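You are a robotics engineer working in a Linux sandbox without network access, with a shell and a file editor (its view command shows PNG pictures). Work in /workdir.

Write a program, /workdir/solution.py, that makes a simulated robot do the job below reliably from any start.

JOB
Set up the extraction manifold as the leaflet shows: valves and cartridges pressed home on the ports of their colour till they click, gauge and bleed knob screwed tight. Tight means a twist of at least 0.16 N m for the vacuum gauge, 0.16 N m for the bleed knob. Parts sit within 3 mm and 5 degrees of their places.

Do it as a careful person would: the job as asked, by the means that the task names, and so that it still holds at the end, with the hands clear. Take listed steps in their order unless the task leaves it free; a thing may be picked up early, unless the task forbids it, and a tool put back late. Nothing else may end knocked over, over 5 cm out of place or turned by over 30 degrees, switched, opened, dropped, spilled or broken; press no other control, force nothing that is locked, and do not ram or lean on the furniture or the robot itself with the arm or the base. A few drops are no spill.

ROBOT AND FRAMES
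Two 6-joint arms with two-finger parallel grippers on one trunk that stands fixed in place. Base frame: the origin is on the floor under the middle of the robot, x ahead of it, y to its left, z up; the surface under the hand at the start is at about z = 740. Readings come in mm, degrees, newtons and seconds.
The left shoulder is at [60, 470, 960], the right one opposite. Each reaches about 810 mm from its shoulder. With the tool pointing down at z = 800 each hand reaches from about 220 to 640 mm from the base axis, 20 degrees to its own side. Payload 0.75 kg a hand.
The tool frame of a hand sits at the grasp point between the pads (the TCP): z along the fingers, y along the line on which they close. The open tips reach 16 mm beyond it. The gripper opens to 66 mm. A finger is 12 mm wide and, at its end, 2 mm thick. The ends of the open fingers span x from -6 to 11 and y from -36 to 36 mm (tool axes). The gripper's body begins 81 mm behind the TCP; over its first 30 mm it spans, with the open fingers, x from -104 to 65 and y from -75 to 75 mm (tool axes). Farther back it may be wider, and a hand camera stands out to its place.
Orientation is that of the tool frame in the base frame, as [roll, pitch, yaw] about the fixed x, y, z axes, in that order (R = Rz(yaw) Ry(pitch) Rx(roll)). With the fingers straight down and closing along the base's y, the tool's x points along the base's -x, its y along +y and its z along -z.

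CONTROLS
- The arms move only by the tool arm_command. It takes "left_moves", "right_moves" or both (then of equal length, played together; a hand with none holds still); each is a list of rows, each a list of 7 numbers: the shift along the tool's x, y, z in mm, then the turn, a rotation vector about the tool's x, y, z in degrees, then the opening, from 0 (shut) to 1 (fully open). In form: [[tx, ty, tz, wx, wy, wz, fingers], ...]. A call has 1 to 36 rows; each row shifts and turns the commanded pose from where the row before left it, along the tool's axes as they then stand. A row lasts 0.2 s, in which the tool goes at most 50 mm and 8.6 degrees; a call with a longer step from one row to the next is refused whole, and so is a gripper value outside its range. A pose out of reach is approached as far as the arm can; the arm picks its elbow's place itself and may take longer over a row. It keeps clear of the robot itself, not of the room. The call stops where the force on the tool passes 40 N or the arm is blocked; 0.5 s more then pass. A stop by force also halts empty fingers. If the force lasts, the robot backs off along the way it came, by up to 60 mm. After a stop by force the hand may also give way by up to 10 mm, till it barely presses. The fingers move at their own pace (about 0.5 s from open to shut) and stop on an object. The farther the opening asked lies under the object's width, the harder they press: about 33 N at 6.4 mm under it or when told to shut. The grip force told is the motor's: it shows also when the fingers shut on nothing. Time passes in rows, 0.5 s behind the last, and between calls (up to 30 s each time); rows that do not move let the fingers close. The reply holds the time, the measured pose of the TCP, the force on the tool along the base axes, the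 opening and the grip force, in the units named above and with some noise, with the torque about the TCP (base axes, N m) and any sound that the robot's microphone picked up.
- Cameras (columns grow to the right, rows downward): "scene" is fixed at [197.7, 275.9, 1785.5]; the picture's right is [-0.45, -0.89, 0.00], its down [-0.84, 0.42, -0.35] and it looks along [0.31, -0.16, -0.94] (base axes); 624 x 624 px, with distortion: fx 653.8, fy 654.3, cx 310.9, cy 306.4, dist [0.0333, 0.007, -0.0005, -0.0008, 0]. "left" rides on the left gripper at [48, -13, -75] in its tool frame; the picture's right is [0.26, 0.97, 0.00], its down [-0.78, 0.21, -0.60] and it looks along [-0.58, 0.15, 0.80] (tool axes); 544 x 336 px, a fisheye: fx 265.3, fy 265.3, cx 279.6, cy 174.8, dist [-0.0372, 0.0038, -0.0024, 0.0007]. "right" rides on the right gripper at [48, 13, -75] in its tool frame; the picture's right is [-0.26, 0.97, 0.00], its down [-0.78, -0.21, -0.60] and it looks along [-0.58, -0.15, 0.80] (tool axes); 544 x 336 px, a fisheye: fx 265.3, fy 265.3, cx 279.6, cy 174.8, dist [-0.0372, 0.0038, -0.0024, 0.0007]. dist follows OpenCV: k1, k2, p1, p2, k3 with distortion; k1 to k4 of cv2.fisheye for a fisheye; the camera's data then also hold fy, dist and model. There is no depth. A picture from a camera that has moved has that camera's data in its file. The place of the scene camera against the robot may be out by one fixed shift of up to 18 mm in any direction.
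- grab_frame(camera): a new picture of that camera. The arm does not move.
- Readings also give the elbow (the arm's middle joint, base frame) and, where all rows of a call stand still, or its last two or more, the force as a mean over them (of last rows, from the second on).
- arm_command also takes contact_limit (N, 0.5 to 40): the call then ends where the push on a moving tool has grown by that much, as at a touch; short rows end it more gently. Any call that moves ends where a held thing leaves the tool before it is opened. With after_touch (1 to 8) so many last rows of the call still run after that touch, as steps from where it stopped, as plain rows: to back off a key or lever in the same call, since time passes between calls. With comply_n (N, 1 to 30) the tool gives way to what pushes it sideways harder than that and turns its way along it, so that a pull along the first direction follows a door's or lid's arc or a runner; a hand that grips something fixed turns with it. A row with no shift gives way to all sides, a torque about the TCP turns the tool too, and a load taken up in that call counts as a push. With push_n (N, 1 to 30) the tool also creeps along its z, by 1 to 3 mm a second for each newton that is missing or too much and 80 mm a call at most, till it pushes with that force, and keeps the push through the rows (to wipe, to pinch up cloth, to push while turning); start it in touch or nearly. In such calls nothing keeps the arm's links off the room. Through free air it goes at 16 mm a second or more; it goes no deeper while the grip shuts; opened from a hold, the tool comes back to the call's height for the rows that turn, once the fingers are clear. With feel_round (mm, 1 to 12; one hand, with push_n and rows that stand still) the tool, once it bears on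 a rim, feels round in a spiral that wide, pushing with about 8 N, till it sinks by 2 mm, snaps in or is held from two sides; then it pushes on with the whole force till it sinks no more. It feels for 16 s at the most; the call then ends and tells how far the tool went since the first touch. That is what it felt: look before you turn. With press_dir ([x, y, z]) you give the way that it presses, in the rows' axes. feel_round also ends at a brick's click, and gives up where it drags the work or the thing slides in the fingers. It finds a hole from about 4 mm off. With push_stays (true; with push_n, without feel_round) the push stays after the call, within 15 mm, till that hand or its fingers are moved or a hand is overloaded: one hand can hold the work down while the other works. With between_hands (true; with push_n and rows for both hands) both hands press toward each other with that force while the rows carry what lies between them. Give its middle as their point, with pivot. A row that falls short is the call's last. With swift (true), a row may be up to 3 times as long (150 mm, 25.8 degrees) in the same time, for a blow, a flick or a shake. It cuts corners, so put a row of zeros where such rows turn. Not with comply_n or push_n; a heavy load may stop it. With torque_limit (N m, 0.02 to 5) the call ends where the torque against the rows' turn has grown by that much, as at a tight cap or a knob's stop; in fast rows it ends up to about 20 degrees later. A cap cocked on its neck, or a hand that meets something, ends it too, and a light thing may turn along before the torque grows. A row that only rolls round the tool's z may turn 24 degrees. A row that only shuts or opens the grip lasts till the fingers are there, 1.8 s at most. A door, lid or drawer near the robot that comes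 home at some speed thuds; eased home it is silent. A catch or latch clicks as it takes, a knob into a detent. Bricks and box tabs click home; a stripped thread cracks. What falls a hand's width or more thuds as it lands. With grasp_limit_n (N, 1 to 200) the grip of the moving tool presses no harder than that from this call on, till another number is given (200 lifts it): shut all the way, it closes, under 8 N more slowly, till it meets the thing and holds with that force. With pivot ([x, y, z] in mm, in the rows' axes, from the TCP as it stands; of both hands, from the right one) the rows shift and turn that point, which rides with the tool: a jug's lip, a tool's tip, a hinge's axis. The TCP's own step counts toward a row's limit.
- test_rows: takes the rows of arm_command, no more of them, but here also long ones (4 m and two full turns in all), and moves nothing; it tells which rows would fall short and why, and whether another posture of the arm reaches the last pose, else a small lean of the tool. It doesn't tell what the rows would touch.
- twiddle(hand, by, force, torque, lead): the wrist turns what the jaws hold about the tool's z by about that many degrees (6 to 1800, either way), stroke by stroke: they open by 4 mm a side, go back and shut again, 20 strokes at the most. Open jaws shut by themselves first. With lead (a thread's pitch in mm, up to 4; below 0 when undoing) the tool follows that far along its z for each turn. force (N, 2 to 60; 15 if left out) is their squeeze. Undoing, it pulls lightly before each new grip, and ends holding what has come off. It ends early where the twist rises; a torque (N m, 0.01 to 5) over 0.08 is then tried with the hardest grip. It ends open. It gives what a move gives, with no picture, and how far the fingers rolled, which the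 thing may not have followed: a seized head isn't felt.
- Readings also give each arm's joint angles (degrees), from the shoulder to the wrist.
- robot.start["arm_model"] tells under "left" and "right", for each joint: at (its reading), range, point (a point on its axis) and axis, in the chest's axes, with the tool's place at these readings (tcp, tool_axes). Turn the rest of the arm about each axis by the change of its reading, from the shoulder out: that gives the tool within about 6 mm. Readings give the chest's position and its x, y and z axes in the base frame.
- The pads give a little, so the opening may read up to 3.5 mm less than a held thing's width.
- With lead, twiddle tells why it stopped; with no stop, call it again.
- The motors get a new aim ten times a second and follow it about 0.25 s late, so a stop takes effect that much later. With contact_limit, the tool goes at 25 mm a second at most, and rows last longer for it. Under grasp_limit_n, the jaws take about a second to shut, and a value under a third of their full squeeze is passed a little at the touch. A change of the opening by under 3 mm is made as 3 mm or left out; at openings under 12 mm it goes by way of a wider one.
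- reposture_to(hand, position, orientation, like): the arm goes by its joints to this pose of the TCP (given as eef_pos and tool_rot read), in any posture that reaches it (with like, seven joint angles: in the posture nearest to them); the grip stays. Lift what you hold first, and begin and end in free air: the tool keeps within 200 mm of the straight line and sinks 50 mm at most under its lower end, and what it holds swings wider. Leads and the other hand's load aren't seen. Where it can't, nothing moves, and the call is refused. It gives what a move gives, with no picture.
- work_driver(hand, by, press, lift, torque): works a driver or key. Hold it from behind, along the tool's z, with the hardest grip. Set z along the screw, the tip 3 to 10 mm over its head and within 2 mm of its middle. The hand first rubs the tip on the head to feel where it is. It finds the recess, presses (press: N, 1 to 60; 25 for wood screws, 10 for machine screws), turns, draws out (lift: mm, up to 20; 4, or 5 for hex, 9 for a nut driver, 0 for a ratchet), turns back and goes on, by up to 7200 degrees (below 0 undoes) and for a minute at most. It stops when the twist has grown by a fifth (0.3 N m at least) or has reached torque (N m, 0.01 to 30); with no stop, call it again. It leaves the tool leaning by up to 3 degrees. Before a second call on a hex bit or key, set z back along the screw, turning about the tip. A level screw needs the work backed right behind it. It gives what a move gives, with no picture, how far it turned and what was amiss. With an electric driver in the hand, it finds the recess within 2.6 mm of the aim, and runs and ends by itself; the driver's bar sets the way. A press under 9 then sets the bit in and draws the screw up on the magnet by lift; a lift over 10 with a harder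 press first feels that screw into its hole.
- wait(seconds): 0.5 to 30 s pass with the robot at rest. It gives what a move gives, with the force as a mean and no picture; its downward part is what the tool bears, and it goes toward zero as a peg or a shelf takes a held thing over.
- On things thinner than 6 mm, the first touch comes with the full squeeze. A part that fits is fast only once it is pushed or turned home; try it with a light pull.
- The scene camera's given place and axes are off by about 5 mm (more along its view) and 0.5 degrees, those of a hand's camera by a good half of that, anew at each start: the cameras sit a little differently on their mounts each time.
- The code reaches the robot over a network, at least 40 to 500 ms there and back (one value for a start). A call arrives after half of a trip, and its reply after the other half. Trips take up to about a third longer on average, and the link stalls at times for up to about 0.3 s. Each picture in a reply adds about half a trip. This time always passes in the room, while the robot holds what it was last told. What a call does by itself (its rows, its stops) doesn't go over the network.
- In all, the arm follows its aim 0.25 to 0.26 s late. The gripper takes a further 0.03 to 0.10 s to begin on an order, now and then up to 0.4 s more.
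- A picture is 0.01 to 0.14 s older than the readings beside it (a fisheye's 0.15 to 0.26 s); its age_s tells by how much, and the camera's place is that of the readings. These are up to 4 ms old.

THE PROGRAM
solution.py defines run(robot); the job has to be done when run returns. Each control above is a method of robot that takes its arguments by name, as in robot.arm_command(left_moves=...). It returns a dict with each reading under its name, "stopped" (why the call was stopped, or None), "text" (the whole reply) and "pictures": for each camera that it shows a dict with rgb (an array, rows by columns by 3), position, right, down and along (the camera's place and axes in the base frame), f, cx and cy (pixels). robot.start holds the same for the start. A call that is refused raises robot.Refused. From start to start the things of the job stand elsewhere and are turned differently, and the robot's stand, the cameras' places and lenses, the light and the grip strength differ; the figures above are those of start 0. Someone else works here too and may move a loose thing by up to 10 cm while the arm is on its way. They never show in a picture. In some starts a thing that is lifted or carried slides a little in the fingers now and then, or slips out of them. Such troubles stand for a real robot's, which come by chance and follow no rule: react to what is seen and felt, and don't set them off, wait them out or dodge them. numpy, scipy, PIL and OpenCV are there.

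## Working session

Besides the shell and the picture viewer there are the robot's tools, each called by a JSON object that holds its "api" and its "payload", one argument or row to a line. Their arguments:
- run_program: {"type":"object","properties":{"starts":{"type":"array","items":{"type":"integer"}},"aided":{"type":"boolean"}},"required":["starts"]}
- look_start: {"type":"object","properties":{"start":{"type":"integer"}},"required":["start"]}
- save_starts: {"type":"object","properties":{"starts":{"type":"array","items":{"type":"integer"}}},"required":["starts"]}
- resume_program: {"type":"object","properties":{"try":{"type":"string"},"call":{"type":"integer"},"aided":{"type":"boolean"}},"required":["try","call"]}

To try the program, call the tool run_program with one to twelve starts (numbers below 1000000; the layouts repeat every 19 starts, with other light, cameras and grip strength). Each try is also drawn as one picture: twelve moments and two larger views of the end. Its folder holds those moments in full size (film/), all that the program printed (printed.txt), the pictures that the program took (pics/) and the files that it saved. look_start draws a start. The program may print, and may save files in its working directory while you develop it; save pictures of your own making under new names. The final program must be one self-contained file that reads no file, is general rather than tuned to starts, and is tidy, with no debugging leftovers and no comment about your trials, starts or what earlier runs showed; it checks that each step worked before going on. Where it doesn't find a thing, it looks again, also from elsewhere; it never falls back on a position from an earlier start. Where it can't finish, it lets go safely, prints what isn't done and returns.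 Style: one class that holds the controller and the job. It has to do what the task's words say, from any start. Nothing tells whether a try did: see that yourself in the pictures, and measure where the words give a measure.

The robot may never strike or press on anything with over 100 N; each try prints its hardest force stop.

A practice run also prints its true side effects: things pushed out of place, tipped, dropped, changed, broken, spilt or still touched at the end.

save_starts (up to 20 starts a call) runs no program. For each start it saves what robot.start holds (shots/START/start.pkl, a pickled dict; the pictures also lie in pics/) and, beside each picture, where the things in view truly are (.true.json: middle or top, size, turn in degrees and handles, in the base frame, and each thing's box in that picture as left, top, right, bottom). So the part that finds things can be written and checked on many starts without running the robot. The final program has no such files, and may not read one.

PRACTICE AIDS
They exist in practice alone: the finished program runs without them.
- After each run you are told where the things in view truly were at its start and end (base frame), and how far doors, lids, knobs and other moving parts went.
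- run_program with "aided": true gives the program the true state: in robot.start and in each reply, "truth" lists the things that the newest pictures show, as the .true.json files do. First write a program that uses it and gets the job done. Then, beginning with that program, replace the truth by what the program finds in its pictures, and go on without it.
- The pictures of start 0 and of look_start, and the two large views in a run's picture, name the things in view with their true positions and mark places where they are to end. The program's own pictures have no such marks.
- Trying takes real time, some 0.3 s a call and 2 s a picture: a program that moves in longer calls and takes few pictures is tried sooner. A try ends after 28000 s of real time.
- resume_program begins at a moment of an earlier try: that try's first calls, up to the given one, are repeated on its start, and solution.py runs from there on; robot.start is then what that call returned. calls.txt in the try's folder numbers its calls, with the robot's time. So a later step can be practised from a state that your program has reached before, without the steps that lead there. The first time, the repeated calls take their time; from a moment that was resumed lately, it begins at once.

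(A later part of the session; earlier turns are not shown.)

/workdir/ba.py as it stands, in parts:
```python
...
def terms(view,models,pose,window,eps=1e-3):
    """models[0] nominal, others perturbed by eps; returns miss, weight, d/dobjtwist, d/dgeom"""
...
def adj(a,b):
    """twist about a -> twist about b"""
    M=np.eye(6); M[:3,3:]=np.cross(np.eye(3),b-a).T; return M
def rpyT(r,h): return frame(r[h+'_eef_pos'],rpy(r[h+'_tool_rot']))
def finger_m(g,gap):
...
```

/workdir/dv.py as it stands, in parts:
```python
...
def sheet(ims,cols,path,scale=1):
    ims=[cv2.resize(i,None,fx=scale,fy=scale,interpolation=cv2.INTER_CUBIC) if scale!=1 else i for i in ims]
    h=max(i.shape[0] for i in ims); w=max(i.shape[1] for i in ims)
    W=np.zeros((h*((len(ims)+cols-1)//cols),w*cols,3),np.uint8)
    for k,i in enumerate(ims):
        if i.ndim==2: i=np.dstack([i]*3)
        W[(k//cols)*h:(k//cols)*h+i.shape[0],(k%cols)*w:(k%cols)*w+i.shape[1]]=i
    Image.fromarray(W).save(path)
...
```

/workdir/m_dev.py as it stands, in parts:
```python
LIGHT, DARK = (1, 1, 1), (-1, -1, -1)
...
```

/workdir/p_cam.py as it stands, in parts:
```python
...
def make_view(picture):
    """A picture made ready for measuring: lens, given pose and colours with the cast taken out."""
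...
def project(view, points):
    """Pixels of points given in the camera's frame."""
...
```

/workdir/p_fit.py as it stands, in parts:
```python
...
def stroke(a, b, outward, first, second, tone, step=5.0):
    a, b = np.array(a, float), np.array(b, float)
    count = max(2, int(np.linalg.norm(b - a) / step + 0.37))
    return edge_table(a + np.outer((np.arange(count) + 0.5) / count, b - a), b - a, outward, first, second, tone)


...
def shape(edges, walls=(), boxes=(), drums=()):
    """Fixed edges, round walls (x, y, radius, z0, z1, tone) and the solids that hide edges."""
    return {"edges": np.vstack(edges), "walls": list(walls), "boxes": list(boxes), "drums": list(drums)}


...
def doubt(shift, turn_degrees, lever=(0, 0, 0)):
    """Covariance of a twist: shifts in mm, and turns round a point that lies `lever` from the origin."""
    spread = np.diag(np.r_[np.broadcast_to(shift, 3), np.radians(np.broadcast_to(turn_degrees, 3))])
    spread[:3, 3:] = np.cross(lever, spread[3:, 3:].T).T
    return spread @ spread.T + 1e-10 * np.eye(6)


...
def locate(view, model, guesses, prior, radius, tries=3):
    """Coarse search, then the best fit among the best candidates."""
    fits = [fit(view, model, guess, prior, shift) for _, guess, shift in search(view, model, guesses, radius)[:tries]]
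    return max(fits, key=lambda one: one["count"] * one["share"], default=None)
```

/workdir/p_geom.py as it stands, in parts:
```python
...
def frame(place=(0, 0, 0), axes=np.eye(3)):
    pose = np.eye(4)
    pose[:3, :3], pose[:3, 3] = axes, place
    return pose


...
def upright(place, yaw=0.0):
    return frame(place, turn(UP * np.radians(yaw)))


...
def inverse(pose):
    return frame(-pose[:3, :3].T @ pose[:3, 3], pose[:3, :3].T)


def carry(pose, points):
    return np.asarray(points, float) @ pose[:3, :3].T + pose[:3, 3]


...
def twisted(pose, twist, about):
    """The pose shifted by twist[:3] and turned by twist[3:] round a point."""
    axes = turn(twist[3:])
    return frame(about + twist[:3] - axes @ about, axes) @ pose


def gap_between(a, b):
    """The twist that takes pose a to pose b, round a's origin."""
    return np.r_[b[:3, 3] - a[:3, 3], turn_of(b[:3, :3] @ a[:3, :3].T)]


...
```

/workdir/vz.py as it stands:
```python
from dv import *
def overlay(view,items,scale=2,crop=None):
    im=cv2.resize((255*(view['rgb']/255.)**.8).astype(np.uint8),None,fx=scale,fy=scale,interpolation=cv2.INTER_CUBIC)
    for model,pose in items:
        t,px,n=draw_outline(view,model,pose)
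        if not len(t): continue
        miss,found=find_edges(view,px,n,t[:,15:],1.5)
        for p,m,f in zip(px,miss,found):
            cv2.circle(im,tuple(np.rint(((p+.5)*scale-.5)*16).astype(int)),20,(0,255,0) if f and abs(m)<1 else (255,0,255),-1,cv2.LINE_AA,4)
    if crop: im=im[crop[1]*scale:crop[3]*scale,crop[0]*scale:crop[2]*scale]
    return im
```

View /workdir/start0/pics/000_scene.png

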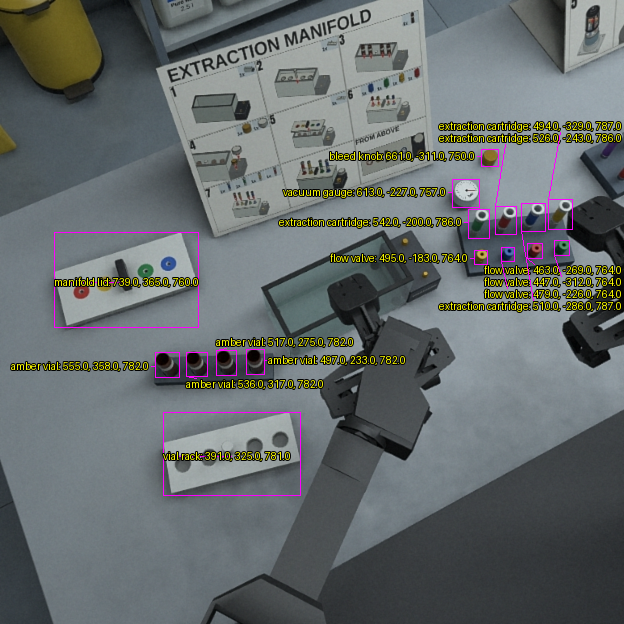

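View /workdir/v/a.png

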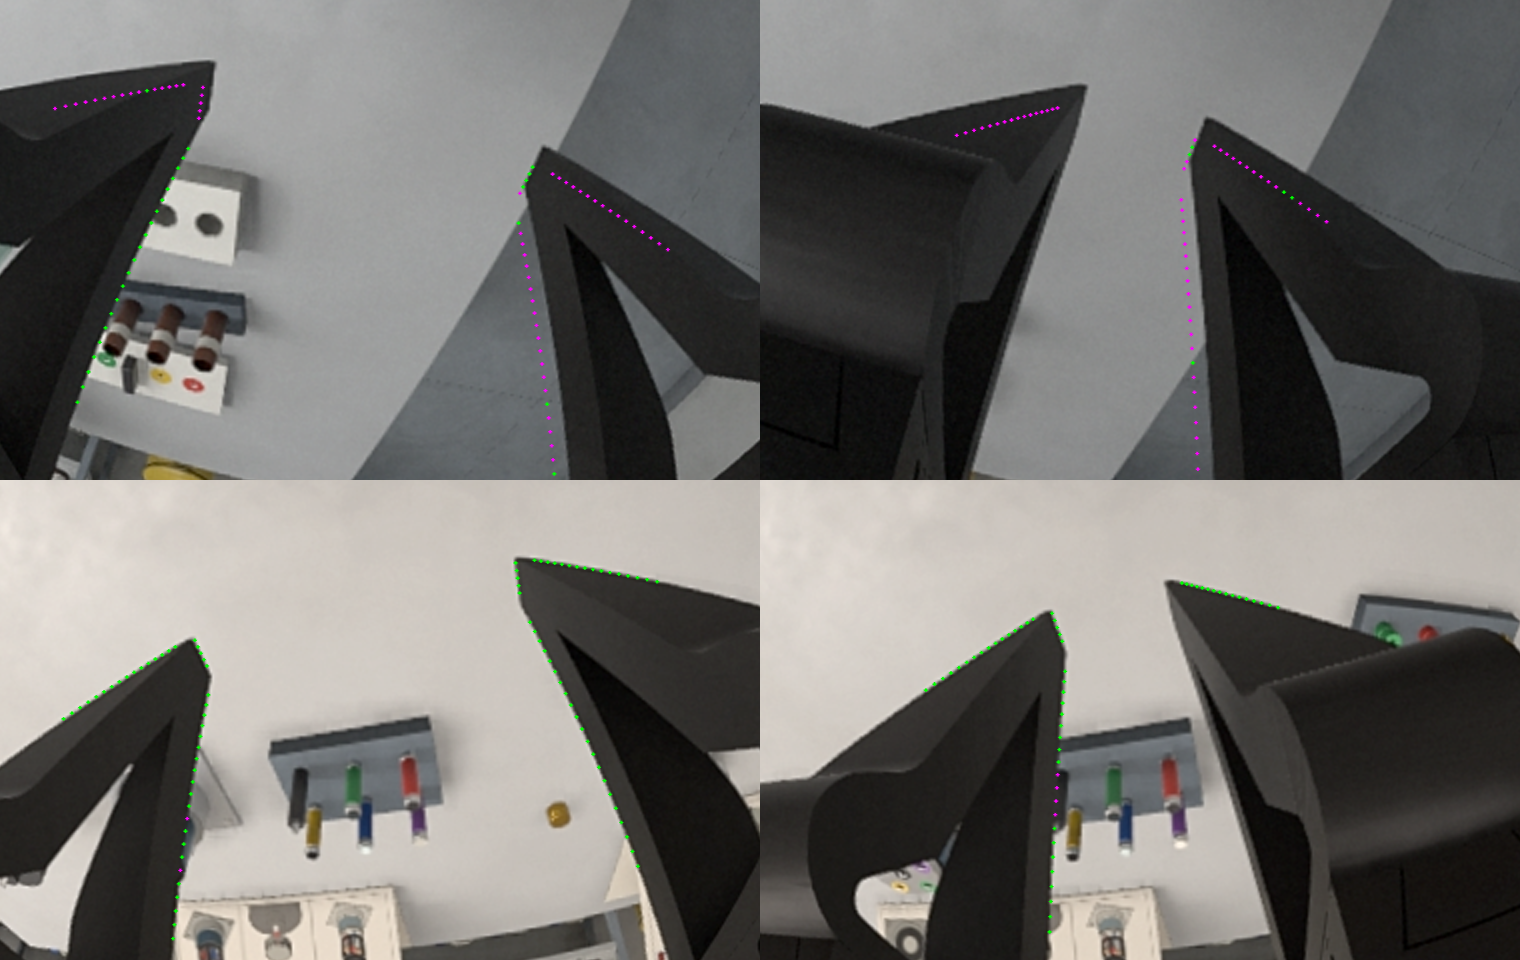

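```bash
cd /workdir && cat solution.py | sed -n 38,200p; cat t2.py; ls runs v; python3 -c "
import json
d=json.load(open('shots/0/pics/000_scene.true.json')) if __import__('os').path.exists('shots/0/pics/000_scene.true.json') else None
print(d)
"; ls shots/0 shots/0/pics
```

```text
    def shot(s,c,tag=''):
        r=s.robot.grab_frame(camera=c)
        s.log.append(dict(tag=tag,cam=c,pic=r['pictures'][c],r=s.r,truth=r.get('truth')))
        return r['pictures'][c]
    def save(s): pickle.dump(s.log,open('log.pkl','wb'))
def run(robot):
    x=X(robot)
    x.move('left',[230,470,1030],ori(0,0)); x.move('right',[230,-470,1030],ori(0,0)); x.shot('scene')
    T=x.log[-1]['truth']
    def c(n): return np.mean([t['centre'] for t in T if n in t['name']],0)
    def yaw(n): return [t['yaw'] for t in T if n in t['name']][0]
    def go(h,p,az,t,tag,g=1):
        p=np.array(p,float); R=ori(az,t)
        while np.linalg.norm(p-199.7*R[:,2]-SH[h])>590: p[:2]+=(SH[h]-p)[:2]*0.005
        x.move(h,p,R,g=g,tag=tag,quiet=True,hold=1); x.shot(h,tag)
    go('left',[230,470,1030],0,0,'g'); go('right',[230,-470,1030],0,0,'g')
    go('left',[230,470,1030],0,0,'g',.35); go('right',[230,-470,1030],0,0,'g',.35)
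    r=c('rack'); v=c('amber'); l=c('lid'); t=c('valve'); k=c('cartr'); g=c('gauge'); n=c('knob')
    go('left',[r[0]-30,r[1],900],-20,0,'rack'); go('left',[r[0]-10,r[1],850],yaw('rack')+90,25,'rack'); go('left',[r[0]-20,r[1]+20,880],-50,20,'rack')
    go('left',[v[0]-30,v[1],900],-10,15,'vial'); go('left',[v[0]-15,v[1]+20,855],yaw('amber')+90,30,'vial'); go('left',[v[0]-15,v[1]-20,870],-35,30,'vial')
    go('left',[l[0]-60,l[1],910],-10,30,'lid'); go('left',[l[0]-30,l[1],890],yaw('lid')+90,35,'lid')
    go('left',[500,200,960],-40,20,'tank'); go('left',[500,110,940],-40,25,'tank'); go('left',[490,70,930],0,35,'tank'); go('left',[520,20,920],-45,40,'tank'); go('left',[430,60,900],-10,45,'tank'); go('left',[450,150,900],-30,45,'tank')
    go('left',[300,400,1000],-20,10,'back')
    go('right',[t[0]-20,t[1],900],20,0,'tray'); go('right',[t[0]-20,t[1],860],yaw('valve')+90,30,'tray'); go('right',[t[0]-10,t[1]-20,860],40,30,'tray')
    go('right',[g[0]-30,g[1],900],20,20,'gauge'); go('right',[n[0]-30,n[1],900],20,25,'knob')
    go('right',[480,-130,900],40,15,'blk'); go('right',[490,-100,880],10,30,'blk'); go('right',[520,-90,890],50,30,'blk'); go('right',[480,-40,930],50,35,'blk'); go('right',[480,20,940],50,50,'blk'); go('right',[420,-60,900],30,50,'blk')
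    go('right',[300,-400,1000],20,10,'back')
    x.save()
exec(open('p_geom.py').read()+open('p_cam.py').read()+open('p_fit.py').read()+open('m_dev.py').read()+open('vz.py').read())
L=pickle.load(open('runs/003_start0/log.pkl','rb'))
S=[l for l in L if 'pic' in l]
O={'lid':(lid_m,upright([739,365,740],-97),[7,8,9]),'rack':(rack_m,upright([391,325,740],-103),[1,2,3]),'stand':(stand_m,upright([526.2,295.7,740],-115),[4,5,6,2]),
'tank':(tank_m,upright([548,62,740],-90),[11,12,13,25,26,27]),'tray':(tray_m,upright([494.5,-256,740],-110),[15,16,17,18])}
ims=[]
for n,(mf,pose,ids) in O.items():
    for i in ids:
        v=make_view(S[i]['pic']); m=mf(G)
        pr=doubt(4,2,v['pose'][:3,3]-pose[:3,3])
        f=locate(v,m,[pose],pr,30)
        print(n,i,f['share'].round(2),f['count'])
        if i in(8,3,6,13,26,16): ims.append(overlay(v,[(m,f['pose'])],1.5))
sheet(ims,2,'v/a.png')
runs:
002_start0
003_start0
004_start1
005_start1
005_start12
005_start16
005_start2
005_start3
005_start5
005_start8
005_start9

v:
a.png
b.png
c.png
d.png
leaf0.png
sheet0.png
sheet1.png
sheet2.png
sheet3.png
sheet4.png
tanks.png
{'time_s': 0.0, 'things': [{'name': 'vial rack', 'centre': [391.0, 325.0, 781.0], 'size': [196.0, 76.0, 82.0], 'yaw': -103.0, 'tilt': 0, 'foot_top_z': [740.0, 822.0], 'box': [163, 412, 300, 495]}, {'name': 'amber vial', 'centre': [555.0, 358.0, 782.0], 'size': [22.0, 22.0, 72.0], 'yaw': -115.0, 'tilt': 0, 'foot_top_z': [746.0, 818.0], 'box': [155, 352, 179, 377]}, {'name': 'amber vial', 'centre': [536.0, 317.0, 782.0], 'size': [22.0, 22.0, 72.0], 'yaw': -115.0, 'tilt': 0, 'foot_top_z': [746.0, 818.0], 'box': [186, 352, 207, 376]}, {'name': 'amber vial', 'centre': [517.0, 275.0, 782.0], 'size': [22.0, 22.0, 72.0], 'yaw': -115.0, 'tilt': 0, 'foot_top_z': [746.0, 818.0], 'box':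 [216, 350, 236, 375]}, {'name': 'amber vial', 'centre': [497.0, 233.0, 782.0], 'size': [22.0, 22.0, 72.0], 'yaw': -115.0, 'tilt': 0, 'foot_top_z': [746.0, 818.0], 'box': [246, 349, 264, 374]}, {'name': 'manifold lid', 'centre': [739.0, 365.0, 760.0], 'size': [222.0, 102.0, 40.0], 'yaw': -97.0, 'tilt': 0, 'foot_top_z': [740.0, 780.0], 'box': [54, 232, 198, 327]}, {'name': 'flow valve', 'centre': [463.0, -269.0, 764.0], 'size': [17.0, 17.0, 31.0], 'yaw': -110.0, 'tilt': 0, 'foot_top_z': [749.0, 780.0], 'box': [527, 243, 542, 258]}, {'name': 'flow valve', 'centre': [495.0, -183.0, 764.0], 'size': [17.0, 17.0, 31.0], 'yaw': -110.0, 'tilt': 0, 'foot_top_z': [749.0, 780.0], 'box': [474, 250, 487, 264]}, {'name': 'flow valve', 'centre': [447.0, -312.0, 764.0], 'size': [17.0, 17.0, 31.0], 'yaw': -110.0, 'tilt': 0, 'foot_top_z': [749.0, 780.0], 'box': [554, 240, 569, 255]}, {'name': 'flow valve', 'centre': [479.0, -226.0, 764.0], 'size': [17.0, 17.0, 31.0], 'yaw': -110.0, 'tilt': 0, 'foot_top_z': [749.0, 780.0], 'box': [501, 247, 514, 261]}, {'name': 'extraction cartridge', 'centre': [526.0, -243.0, 786.0], 'size': [21.0, 21.0, 75.0], 'yaw': -110.0, 'tilt': 0, 'foot_top_z': [749.0, 824.0], 'box': [495, 206, 516, 234]}, {'name': 'extraction cartridge', 'centre': [494.0, -329.0, 787.0], 'size': [21.0, 21.0, 75.0], 'yaw': -110.0, 'tilt': 0, 'foot_top_z': [749.0, 824.0], 'box': [548, 199, 572, 229]}, {'name': 'extraction cartridge', 'centre': [542.0, -200.0, 786.0], 'size': [21.0, 21.0, 75.0], 'yaw': -110.0, 'tilt': 0, 'foot_top_z': [749.0, 824.0], 'box': [468, 209, 489, 238]}, {'name': 'extraction cartridge', 'centre': [510.0, -286.0, 787.0], 'size': [21.0, 21.0, 75.0], 'yaw': -110.0, 'tilt': 0, 'foot_top_z': [749.0, 824.0], 'box': [521, 203, 545, 231]}, {'name': 'vacuum gauge', 'centre':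 [613.0, -227.0, 757.0], 'size': [44.0, 44.0, 33.0], 'yaw': -79.0, 'tilt': 0, 'foot_top_z': [740.0, 773.0], 'box': [452, 179, 479, 207]}, {'name': 'bleed knob', 'centre': [661.0, -311.0, 750.0], 'size': [26.0, 26.0, 19.0], 'yaw': -106.0, 'tilt': 0, 'foot_top_z': [740.0, 759.0], 'box': [481, 149, 498, 166]}]}
shots/0:
pics
start.pkl

shots/0/pics:
000_left.json
000_left.png
000_left.true.json
000_right.json
000_right.png
000_right.true.json
000_scene.json
000_scene.png
000_scene.true.json
```

```bash
cd /workdir && cat > t3.py <<'EOF'
exec(open('ba.py').read())
g=dict(ax=8.7,bx=.5,ay=0,tipz=17.8,b1x=-1,b1y=.4,b2x=-21,b2y=5.5,a1x=9.2,a1y=2,a2x=15,a2y=13)
groups=[]
for s in(1,2,3,5,8,9,12,16):
    L=pickle.load(open(f'runs/005_start{s}/log.pkl','rb'))
    for h in('left','right'):
        vs=[]
        for l in L:
            if l.get('cam')==h and l['tag'] in('g','back'):
                v=make_view(l['pic']); m=inverse(rpyT(l['r'],h))@v['pose']; vs.append((v,l['r'][h+'_finger_gap']))
        v,gap=vs[0]; v['pose']=m
        f=locate(v,finger_m(g,gap),[np.eye(4)],doubt(3,.3,m[:3,3]),30)
        groups.append(dict(s=s,h=h,vs=vs,given=m,mount=inverse(f['pose'])@m))
keys=list(g); g0=dict(g)
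for win in(8,8,6,5,4,3,3,2,2,1.5,1.5):
    n=len(keys)+6*len(groups); H=np.zeros((n,n)); b=np.zeros(n); sh=[]
    for i,k in enumerate(keys): H[i,i]+=1/9; b[i]+=(g0[k]-g[k])/9
    for j,G_ in enumerate(groups):
        sl=np.arange(len(keys)+6*j,len(keys)+6*j+6); Pi=np.linalg.inv(doubt(2,.25))*10
        H[np.ix_(sl,sl)]+=Pi; b[sl]+=Pi@gap_between(G_['mount'],G_['given'])
        G_['sh']=[]
        for v,gap in G_['vs']:
            v['pose']=G_['mount']
            ms=[finger_m(g,gap)]+[finger_m({**g,k:g[k]+1e-3},gap) for k in keys]
            miss,w,J,Jg,s_=terms(v,ms,np.eye(4),win); sh.append(s_); G_['sh'].append(s_)
            A=np.hstack([Jg,-J@adj(G_['mount'][:3,3],np.zeros(3))]); ix=np.r_[np.arange(len(keys)),sl]
            H[np.ix_(ix,ix)]+=A.T@(A*w[:,None]); b[ix]+=A.T@(w*miss)
    d=np.linalg.solve(H,b)
    for i,k in enumerate(keys): g[k]+=d[i]
    for j,G_ in enumerate(groups): G_['mount']=twisted(G_['mount'],d[len(keys)+6*j:][:6],G_['mount'][:3,3])
print(np.mean(sh),{k:round(float(v),2) for k,v in g.items()})
for G_ in groups:
    d=gap_between(G_['given'],G_['mount']); print(G_['s'],G_['h'],G_['given'][:3,3],G_['mount'][:3,3],d[:3],np.degrees(d[3:]),np.array(G_['sh']))
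pickle.dump({(G_['s'],G_['h']):G_['mount'] for G_ in groups},open('mounts.pkl','wb'))
ims=[]
for G_ in groups[:2]:
    for v,gap in G_['vs'][:2]: v['pose']=G_['mount']; ims.append(overlay(v,[(finger_m(g,gap),np.eye(4))],1.5))
sheet(ims,2,'v/a.png')
EOF
python3 t3.py
```

```text
0.8904177737042032 {'ax': 8.69, 'bx': 0.49, 'ay': 0.1, 'tipz': 17.02, 'b1x': -2.53, 'b1y': 0.33, 'b2x': -20.16, 'b2y': 5.1, 'a1x': 8.64, 'a1y': 2.64, 'a2x': 14.49, 'a2y': 15.13}
1 left [ 48.45 -12.84 -72.59] [ 44.27 -14.55 -75.57] [-4.18 -1.72 -2.98] [ 0.07 -0.12 -0.04] [1. 1. 1.]
1 right [ 48.68  12.41 -74.51] [ 48.29  13.14 -76.36] [-0.39  0.73 -1.85] [-0.07 -0.06  0.1 ] [0.99 0.93 0.92]
2 left [ 49.12 -13.62 -74.16] [ 47.23 -12.63 -74.44] [-1.89  0.99 -0.29] [-0.09 -0.05  0.09] [0.99 1.   0.99]
2 right [ 48.6   12.91 -74.47] [ 50.96  13.49 -77.18] [ 2.36  0.58 -2.71] [-0.03  0.01  0.08] [1.   1.   0.92]
3 left [ 47.46 -11.9  -73.6 ] [ 50.44 -13.14 -73.61] [ 2.99 -1.23 -0.01] [-0.09  0.06  0.13] [1. 1. 1.]
3 right [ 48.04  12.39 -74.59] [ 46.2   15.16 -69.66] [-1.83  2.78  4.93] [-0.1   0.04 -0.04] [0.98 1.   0.87]
5 left [ 49.2  -11.46 -73.52] [ 49.41  -9.61 -72.4 ] [0.21 1.85 1.12] [-0.05  0.03  0.  ] [0.65 0.34 0.67]
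5 right [ 47.49  12.9  -73.66] [ 51.29  10.71 -73.35] [ 3.8  -2.19  0.32] [0.05 0.07 0.08] [0.73 0.27 0.68]
8 left [ 49.52 -13.81 -73.64] [ 48.8  -12.16 -76.62] [-0.72  1.65 -2.99] [-0.1  -0.05  0.  ] [1.   0.97 0.96]
8 right [ 48.45  13.61 -74.58] [ 49.4   13.37 -75.92] [ 0.95 -0.24 -1.34] [-0.01 -0.02  0.01] [0.98 0.95 0.86]
9 left [ 49.89 -11.89 -73.86] [ 47.13  -8.72 -71.93] [-2.77  3.17  1.93] [-0.05 -0.01 -0.01] [0.7  0.27 0.68]
9 right [ 47.75  13.29 -74.46] [ 46.83  12.82 -72.68] [-0.92 -0.47  1.78] [0.01 0.   0.01] [1.   1.   0.92]
12 left [ 47.3  -13.   -73.05] [ 49.24 -13.27 -72.35] [ 1.94 -0.27  0.69] [-0.11  0.06  0.15] [0.95 1.   1.  ]
12 right [ 48.49  12.41 -74.59] [ 46.29  12.46 -71.01] [-2.19  0.05  3.57] [-0.02  0.01 -0.04] [0.96 0.95 0.9 ]
16 left [ 48.03 -13.53 -73.68] [ 52.07 -12.12 -77.21] [ 4.04  1.41 -3.53] [-0.07  0.03 -0.02] [0.95 1.   0.96]
16 right [ 49.06  12.97 -74.86] [ 47.73  12.48 -73.52] [-1.33 -0.49  1.34] [-0.01  0.01  0.  ] [0.99 1.   0.88]
```

View /workdir/v/a.png

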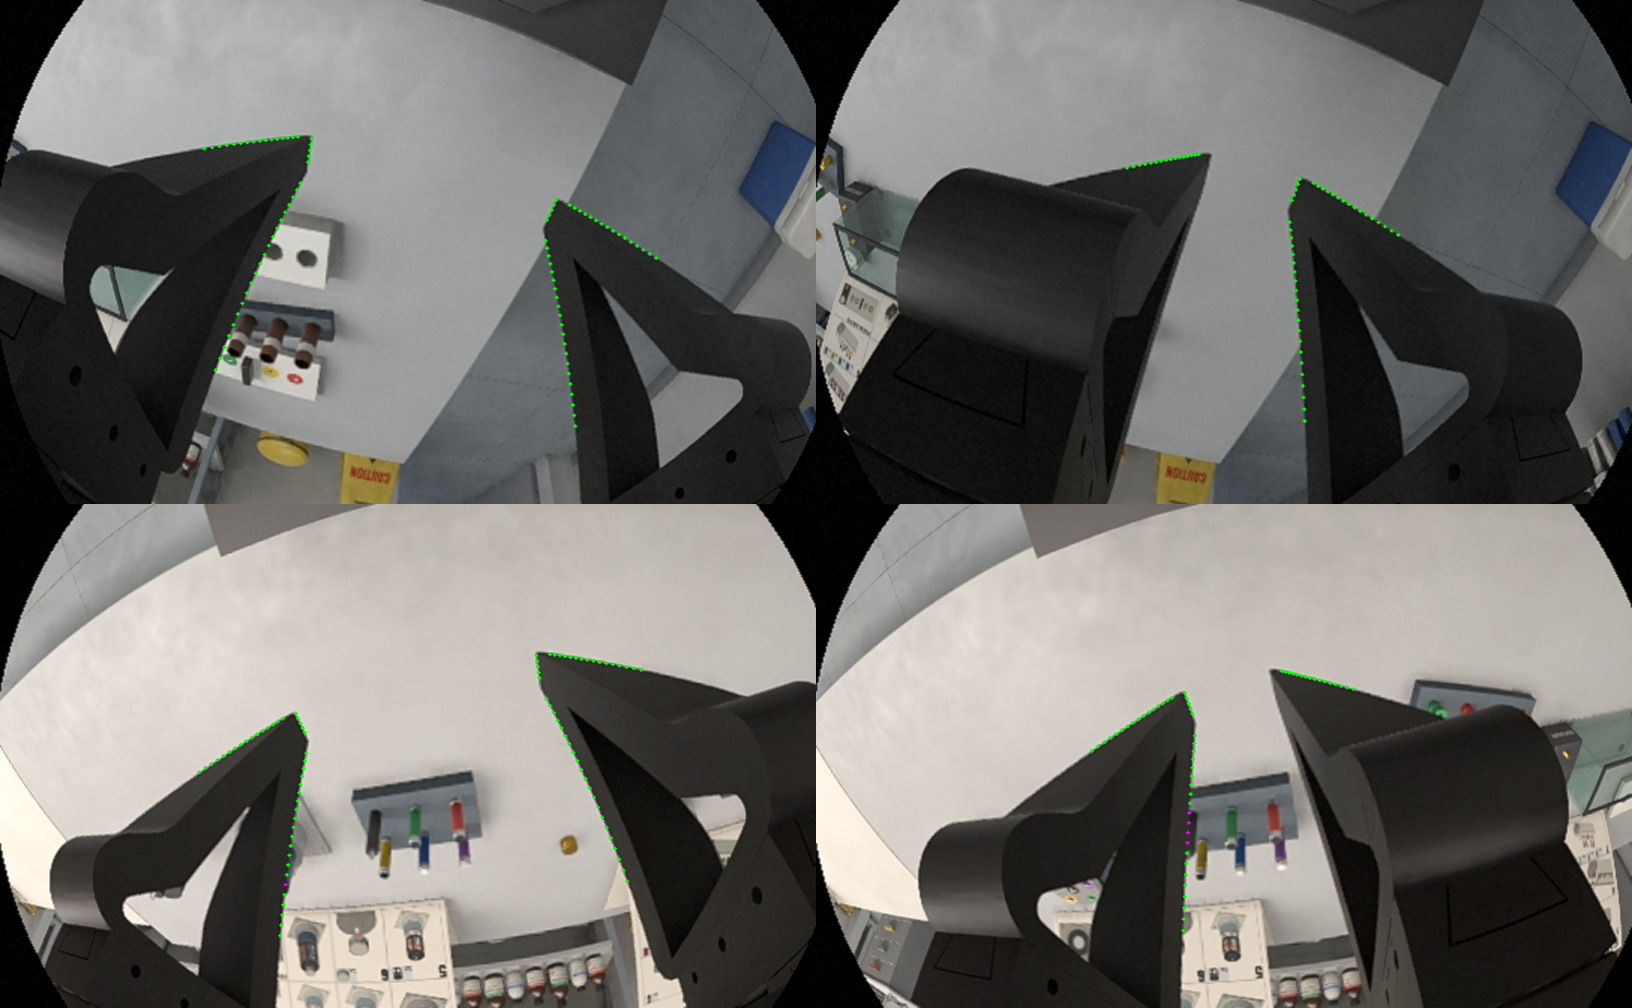

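```bash
cd /workdir && cat > p_hand.py <<'EOF'


# ---------------------------------------------------------------- the gripper (tool frame; y counts outward from a pad)

FINGER = [[(0.5, 0, 17), (8.7, 0, 17), (0.5, 2.7, 17), (8.2, 2.7, 17), (-20.2, 5.1, -36), (20, 4.5, -30),
           (15, 16, -15), (-14, 20, -25), (18, 22, -30)],
          [(-20.2, 5.1, -36), (20, 4.5, -30), (18, 22, -30), (-14, 20, -25), (-33, 8, -56), (31, 6, -46),
           (31, 26, -46), (-33, 27, -56), (33, 7, -56), (33, 27, -56), (27, 5, -39), (27, 25, -39)],
          [(x, y, z) for x in (-22, 22) for y in (6, 34) for z in (-56, -81)]]


def finger_points(points, side, gap):
    return (np.array(points, float) + [0, gap / 2, 0]) * [1, side, 1]


def finger_outline(gap):
    edges = []
    for side in (1, -1):
        a, b, c, d, e, f = finger_points([(8.69, 0.1, 17), (0.49, 0.1, 17), (-2.53, 0.33, 14), (-20.16, 5.1, -36),
                                          (8.64, 2.64, 15), (14.49, 15.13, -14)], side, gap)
        inner, front = np.array([0, -side, 0.1]), np.array([1, 0, -1.0])
        edges += [stroke(a, b, [0, -side, 1], inner, inner, DARK, 1.5),
                  stroke(c, d, [-1, -side, 0], inner, inner, DARK, 2.5),
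                  stroke(e, f, [1, side, 1], front, front, DARK, 2.0)]
    return shape(edges)


def blank_out(view, points, margin=2):
    """Takes the convex hull of points (camera frame) out of the view's usable area."""
    mask = np.zeros(view["free"].shape, np.uint8)
    hull = cv2.convexHull(np.rint(project(view, points).clip(-2000, 2000)).astype(np.int32))
    cv2.fillConvexPoly(mask, hull, 1)
    cv2.polylines(mask, [hull], True, 1, 2 * margin + 1)
    view["free"] = view["free"] & (mask == 0)
    view.pop("slopes", None)
EOF
cat > t4.py <<'EOF'
exec(open('ba.py').read()+open('p_hand.py').read())
M={}; ims=[]
for s in(1,2,3,5,8,9,12,16):
    L=pickle.load(open(f'runs/005_start{s}/log.pkl','rb'))
    for h in('left','right'):
        ls=[l for l in L if l.get('cam')==h and l['tag'] in('g','back')]
        l=ls[0]; v=make_view(l['pic']); m=inverse(rpyT(l['r'],h))@v['pose']; v['pose']=m; gap=l['r'][h+'_finger_gap']
        f=locate(v,finger_outline(gap),[frame(m[:3,2]*d) for d in np.arange(-9,9.1,1.5)],doubt(3,.1,m[:3,3]),40)
        M[s,h]=inverse(f['pose'])@m
        print(s,h,f['share'].round(2),M[s,h][:3,3],np.sqrt(np.diag(f['doubt']))[:3])
        if s in(5,):
            for l in ls[:2]:
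                v=make_view(l['pic']); v['pose']=M[s,h]; gap=l['r'][h+'_finger_gap']
                for side in(1,-1):
                    for P in FINGER: blank_out(v,carry(inverse(M[s,h]),finger_points(P,side,gap)),0)
                im=v['rgb'].copy(); im[~v['free'],0]+=80; ims.append(im)
pickle.dump(M,open('mounts.pkl','wb'))
sheet(ims,2,'v/a.png',1.5)
EOF
python3 t4.py
```

```text
1 left 0.99 [ 44.12 -14.62 -75.93] [0.08 0.07 0.25]
1 right 0.96 [ 48.33  13.17 -76.78] [0.1  0.07 0.31]
2 left 0.99 [ 47.17 -12.57 -74.52] [0.08 0.07 0.25]
2 right 1.0 [ 51.03  13.48 -77.64] [0.09 0.07 0.26]
3 left 1.0 [ 50.53 -13.06 -73.8 ] [0.09 0.08 0.26]
3 right 0.99 [ 46.01  15.35 -68.82] [0.08 0.07 0.22]
5 left 0.99 [ 51.69 -12.   -81.23] [0.09 0.08 0.27]
5 right 0.98 [ 54.49  13.09 -78.74] [0.09 0.07 0.26]
8 left 0.99 [ 48.79 -12.07 -77.01] [0.09 0.07 0.26]
8 right 0.98 [ 49.47  13.33 -75.97] [0.09 0.07 0.26]
9 left 0.94 [ 49.42 -11.38 -80.78] [0.09 0.07 0.29]
9 right 1.0 [ 46.76  12.86 -72.37] [0.07 0.06 0.21]
12 left 0.95 [ 49.24 -13.3  -72.22] [0.09 0.08 0.28]
12 right 0.96 [ 46.24  12.37 -70.49] [0.07 0.07 0.21]
16 left 0.96 [ 52.33 -12.01 -77.76] [0.09 0.07 0.25]
16 right 0.98 [ 47.79  12.47 -73.28] [0.08 0.07 0.23]
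```

View /workdir/v/a.png

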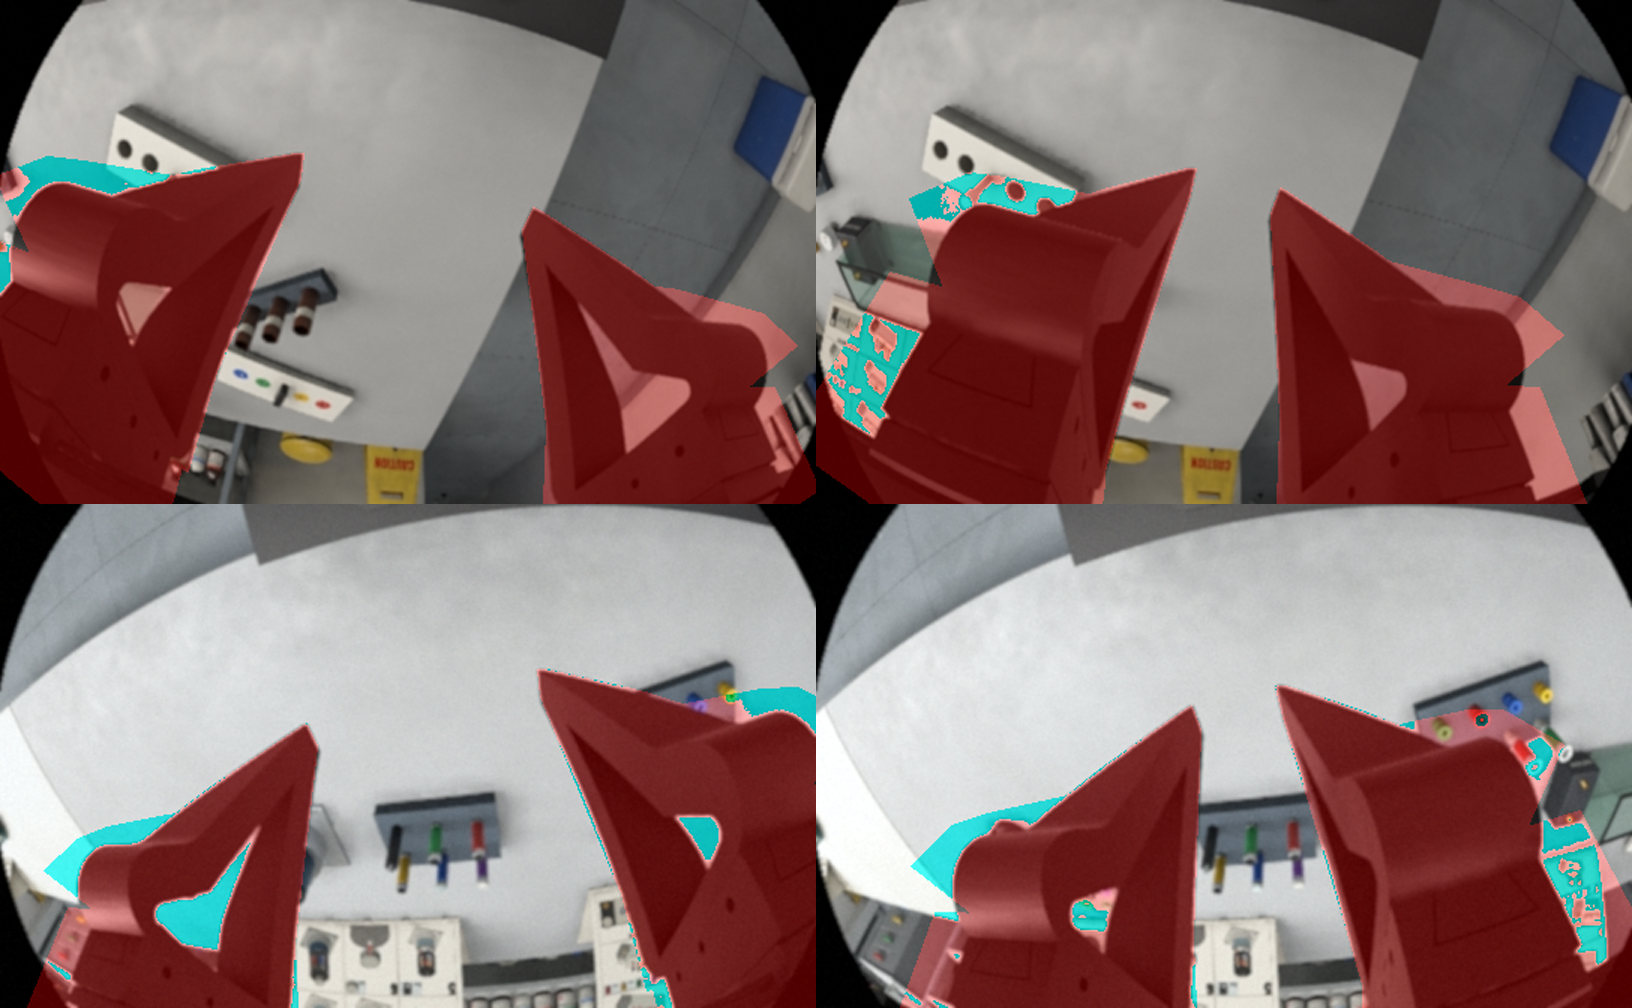

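```bash
cd /workdir && cat > t5.py <<'EOF'
exec(open('ba.py').read()+open('p_hand.py').read())
M=pickle.load(open('mounts.pkl','rb'))
def hand_view(pic,r,h,mount):
    v=make_view(pic); v['read']=rpyT(r,h); v['pose']=v['read']@mount; gap=r[h+'_finger_gap']
    v['free']=cv2.erode((cv2.blur(pic['rgb'].max(2),(3,3))>3).astype(np.uint8),np.ones((7,7),np.uint8))>0
    for side in(1,-1):
        for P in FINGER: blank_out(v,carry(inverse(mount),finger_points(P,side,gap)))
    return v
MF=dict(lid=lid_m,rack=rack_m,stand=stand_m,tank=tank_m,tray=tray_m,gauge=gauge_m,knob=knob_m)
def truth_poses(T):
    c=lambda n: np.mean([t['centre'] for t in T if n in t['name']],0)
    y=lambda n: [t['yaw'] for t in T if n in t['name']][0]
    u=lambda p,a: upright([p[0],p[1],740],a)
    return dict(lid=u(c('manifold lid'),y('manifold lid')),rack=u(c('vial rack'),y('vial rack')),stand=u(c('amber'),y('amber')),tray=u((c('flow valve')+c('extraction cart'))/2,y('flow valve')),gauge=u(c('vacuum gauge'),0),knob=u(c('bleed knob'),0),tank=upright([545,65,740],-90))
if __name__=='__main__':
  D=[]
  for s in(1,2,3,5,8,9,12,16):
    L=[l for l in pickle.load(open(f'runs/005_start{s}/log.pkl','rb')) if 'pic' in l]
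    P=truth_poses(L[0]['truth'])
    for i,l in enumerate(L):
        n={'rack':'rack','vial':'stand','lid':'lid','tank':'tank','tray':'tray','blk':'tank'}.get(l['tag'])
        if not n: continue
        h=l['cam']; v=hand_view(l['pic'],l['r'],h,M[s,h]); m=MF[n](G)
        lever=v['pose'][:3,3]-P[n][:3,3]
        gs=[twisted(P[n],np.r_[0,0,dz,0,0,np.radians(a)],P[n][:3,3]) for a in(-4,-2,0,2,4) for dz in(-10,0,10)]
        f=locate(v,m,gs,doubt(8,2.5,lever),60)
        if f is None: continue
        D.append(dict(s=s,i=i,h=h,n=n,pose=f['pose'],share=f['share'],count=f['count']))
    print(s,' '.join(f"{d['n']}{d['i']}:{d['share']:.2f}/{d['count']}" for d in D if d['s']==s))
  pickle.dump(D,open('fits.pkl','wb'))
EOF
time python3 t5.py
```

```text
1 rack5:0.87/160 rack6:0.94/165 rack7:0.90/163 stand8:0.56/192 stand9:0.45/122 stand10:0.43/131 lid11:0.95/235 lid12:0.94/168 tank13:0.82/148 tank14:0.71/208 tank15:0.77/188 tank16:0.82/151 tank17:0.62/159 tank18:0.62/153 tray20:0.80/503 tray21:0.77/389 tray22:0.81/427 tank25:0.72/158 tank26:0.70/135 tank27:0.75/159 tank28:0.80/185 tank29:0.91/160 tank30:0.58/139
2 rack5:0.91/182 rack6:0.92/175 rack7:0.90/132 stand8:0.55/196 stand9:0.55/165 stand10:0.58/162 lid11:0.88/225 lid12:0.90/155 tank13:0.71/168 tank14:0.66/197 tank15:0.77/208 tank16:0.79/137 tank17:0.46/135 tank18:0.54/142 tray20:0.80/448 tray21:0.74/370 tray22:0.73/435 tank25:0.72/148 tank26:0.67/133 tank27:0.72/151 tank28:0.76/179 tank29:0.81/162 tank30:0.62/160
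3 rack5:0.92/166 rack6:0.94/167 rack7:0.92/169 stand8:0.55/195 stand9:0.43/129 stand10:0.44/142 lid11:0.92/251 lid12:0.94/232 tank13:0.82/147 tank14:0.66/191 tank15:0.50/127 tank16:0.39/91 tank17:0.32/112 tank18:0.33/110 tray20:0.75/431 tray21:0.76/381 tray22:0.70/372 tank25:0.69/131 tank26:0.67/117 tank27:0.66/134 tank28:0.66/161 tank29:0.67/140 tank30:0.58/164
5 rack5:0.95/187 rack6:0.93/179 rack7:0.92/184 stand8:0.51/183 stand9:0.49/149 stand10:0.55/148 lid11:0.88/230 lid12:0.83/181 tank13:0.82/173 tank14:0.68/203 tank15:0.73/207 tank16:0.80/160 tank17:0.45/136 tank18:0.45/128 tray20:0.78/432 tray21:0.71/370 tray22:0.67/412 tank25:0.67/139 tank26:0.42/88 tank27:0.67/152 tank28:0.63/157 tank29:0.54/104 tank30:0.36/102
8 rack5:0.93/182 rack6:0.92/170 rack7:0.89/151 stand8:0.54/199 stand9:0.58/177 stand10:0.51/150 lid11:0.91/231 lid12:0.91/179 tank13:0.71/164 tank14:0.70/215 tank15:0.75/196 tank16:0.78/155 tank17:0.55/143 tank18:0.51/151 tray20:0.81/460 tray21:0.77/395 tray22:0.75/406 tank25:0.69/133 tank26:0.69/114 tank27:0.69/140 tank28:0.75/185 tank29:0.87/186 tank30:0.60/155
9 rack5:0.92/167 rack6:0.95/174 rack7:0.90/163 stand8:0.59/204 stand9:0.43/130 stand10:0.44/145 lid11:0.93/248 lid12:0.96/180 tank13:0.89/131 tank14:0.64/180 tank15:0.76/212 tank16:0.53/125 tank17:0.54/163 tank18:0.48/140 tray20:0.79/455 tray21:0.75/368 tray22:0.70/413 tank25:0.75/154 tank26:0.66/114 tank27:0.60/126 tank28:0.76/176 tank29:0.66/129 tank30:0.61/133
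12 rack5:0.91/172 rack6:0.48/96 rack7:0.28/57 stand8:0.57/206 stand9:0.57/167 stand10:0.52/161 lid11:0.88/228 lid12:0.94/161 tank13:0.73/182 tank14:0.66/219 tank15:0.77/202 tank16:0.82/153 tank17:0.48/125 tank18:0.52/162 tray20:0.76/424 tray21:0.73/358 tray22:0.74/416 tank25:0.66/142 tank26:0.54/104 tank27:0.65/143 tank28:0.70/160 tank29:0.64/107 tank30:0.41/96
16 rack5:0.95/175 rack6:0.49/92 rack7:0.47/96 stand8:0.48/173 stand9:0.40/124 stand10:0.41/120 lid11:0.95/241 lid12:0.54/118 tank13:0.70/180 tank14:0.67/229 tank15:0.56/151 tank16:0.50/99 tank17:0.32/88 tank18:0.38/106 tray20:0.75/475 tray21:0.72/373 tray22:0.75/391 tank25:0.64/133 tank26:0.67/123 tank27:0.63/132 tank28:0.67/154 tank29:0.78/159 tank30:0.60/134
real	0m25.600s
user	0m25.586s
sys	0m0.187s
```

```bash
cd /workdir && cat > t6.py <<'EOF'
import sys
src=open('t5.py').read().split("if __name__")[0]; exec(src)
D=pickle.load(open('fits.pkl','rb')); ims=[]
for s,i in eval(sys.argv[1]):
    L=[l for l in pickle.load(open(f'runs/005_start{s}/log.pkl','rb')) if 'pic' in l]; l=L[i]; d=[d for d in D if d['s']==s and d['i']==i][0]
    v=hand_view(l['pic'],l['r'],l['cam'],M[s,l['cam']]); ims.append(overlay(v,[(MF[d['n']](G),d['pose'])] if len(sys.argv)<3 else [],2,(60,0,500,300)))
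sheet(ims,2,'v/a.png')
EOF
python3 t6.py "[(1,9),(2,10),(1,15),(1,17),(1,26),(1,27)]"
```

```text
(no output)
```

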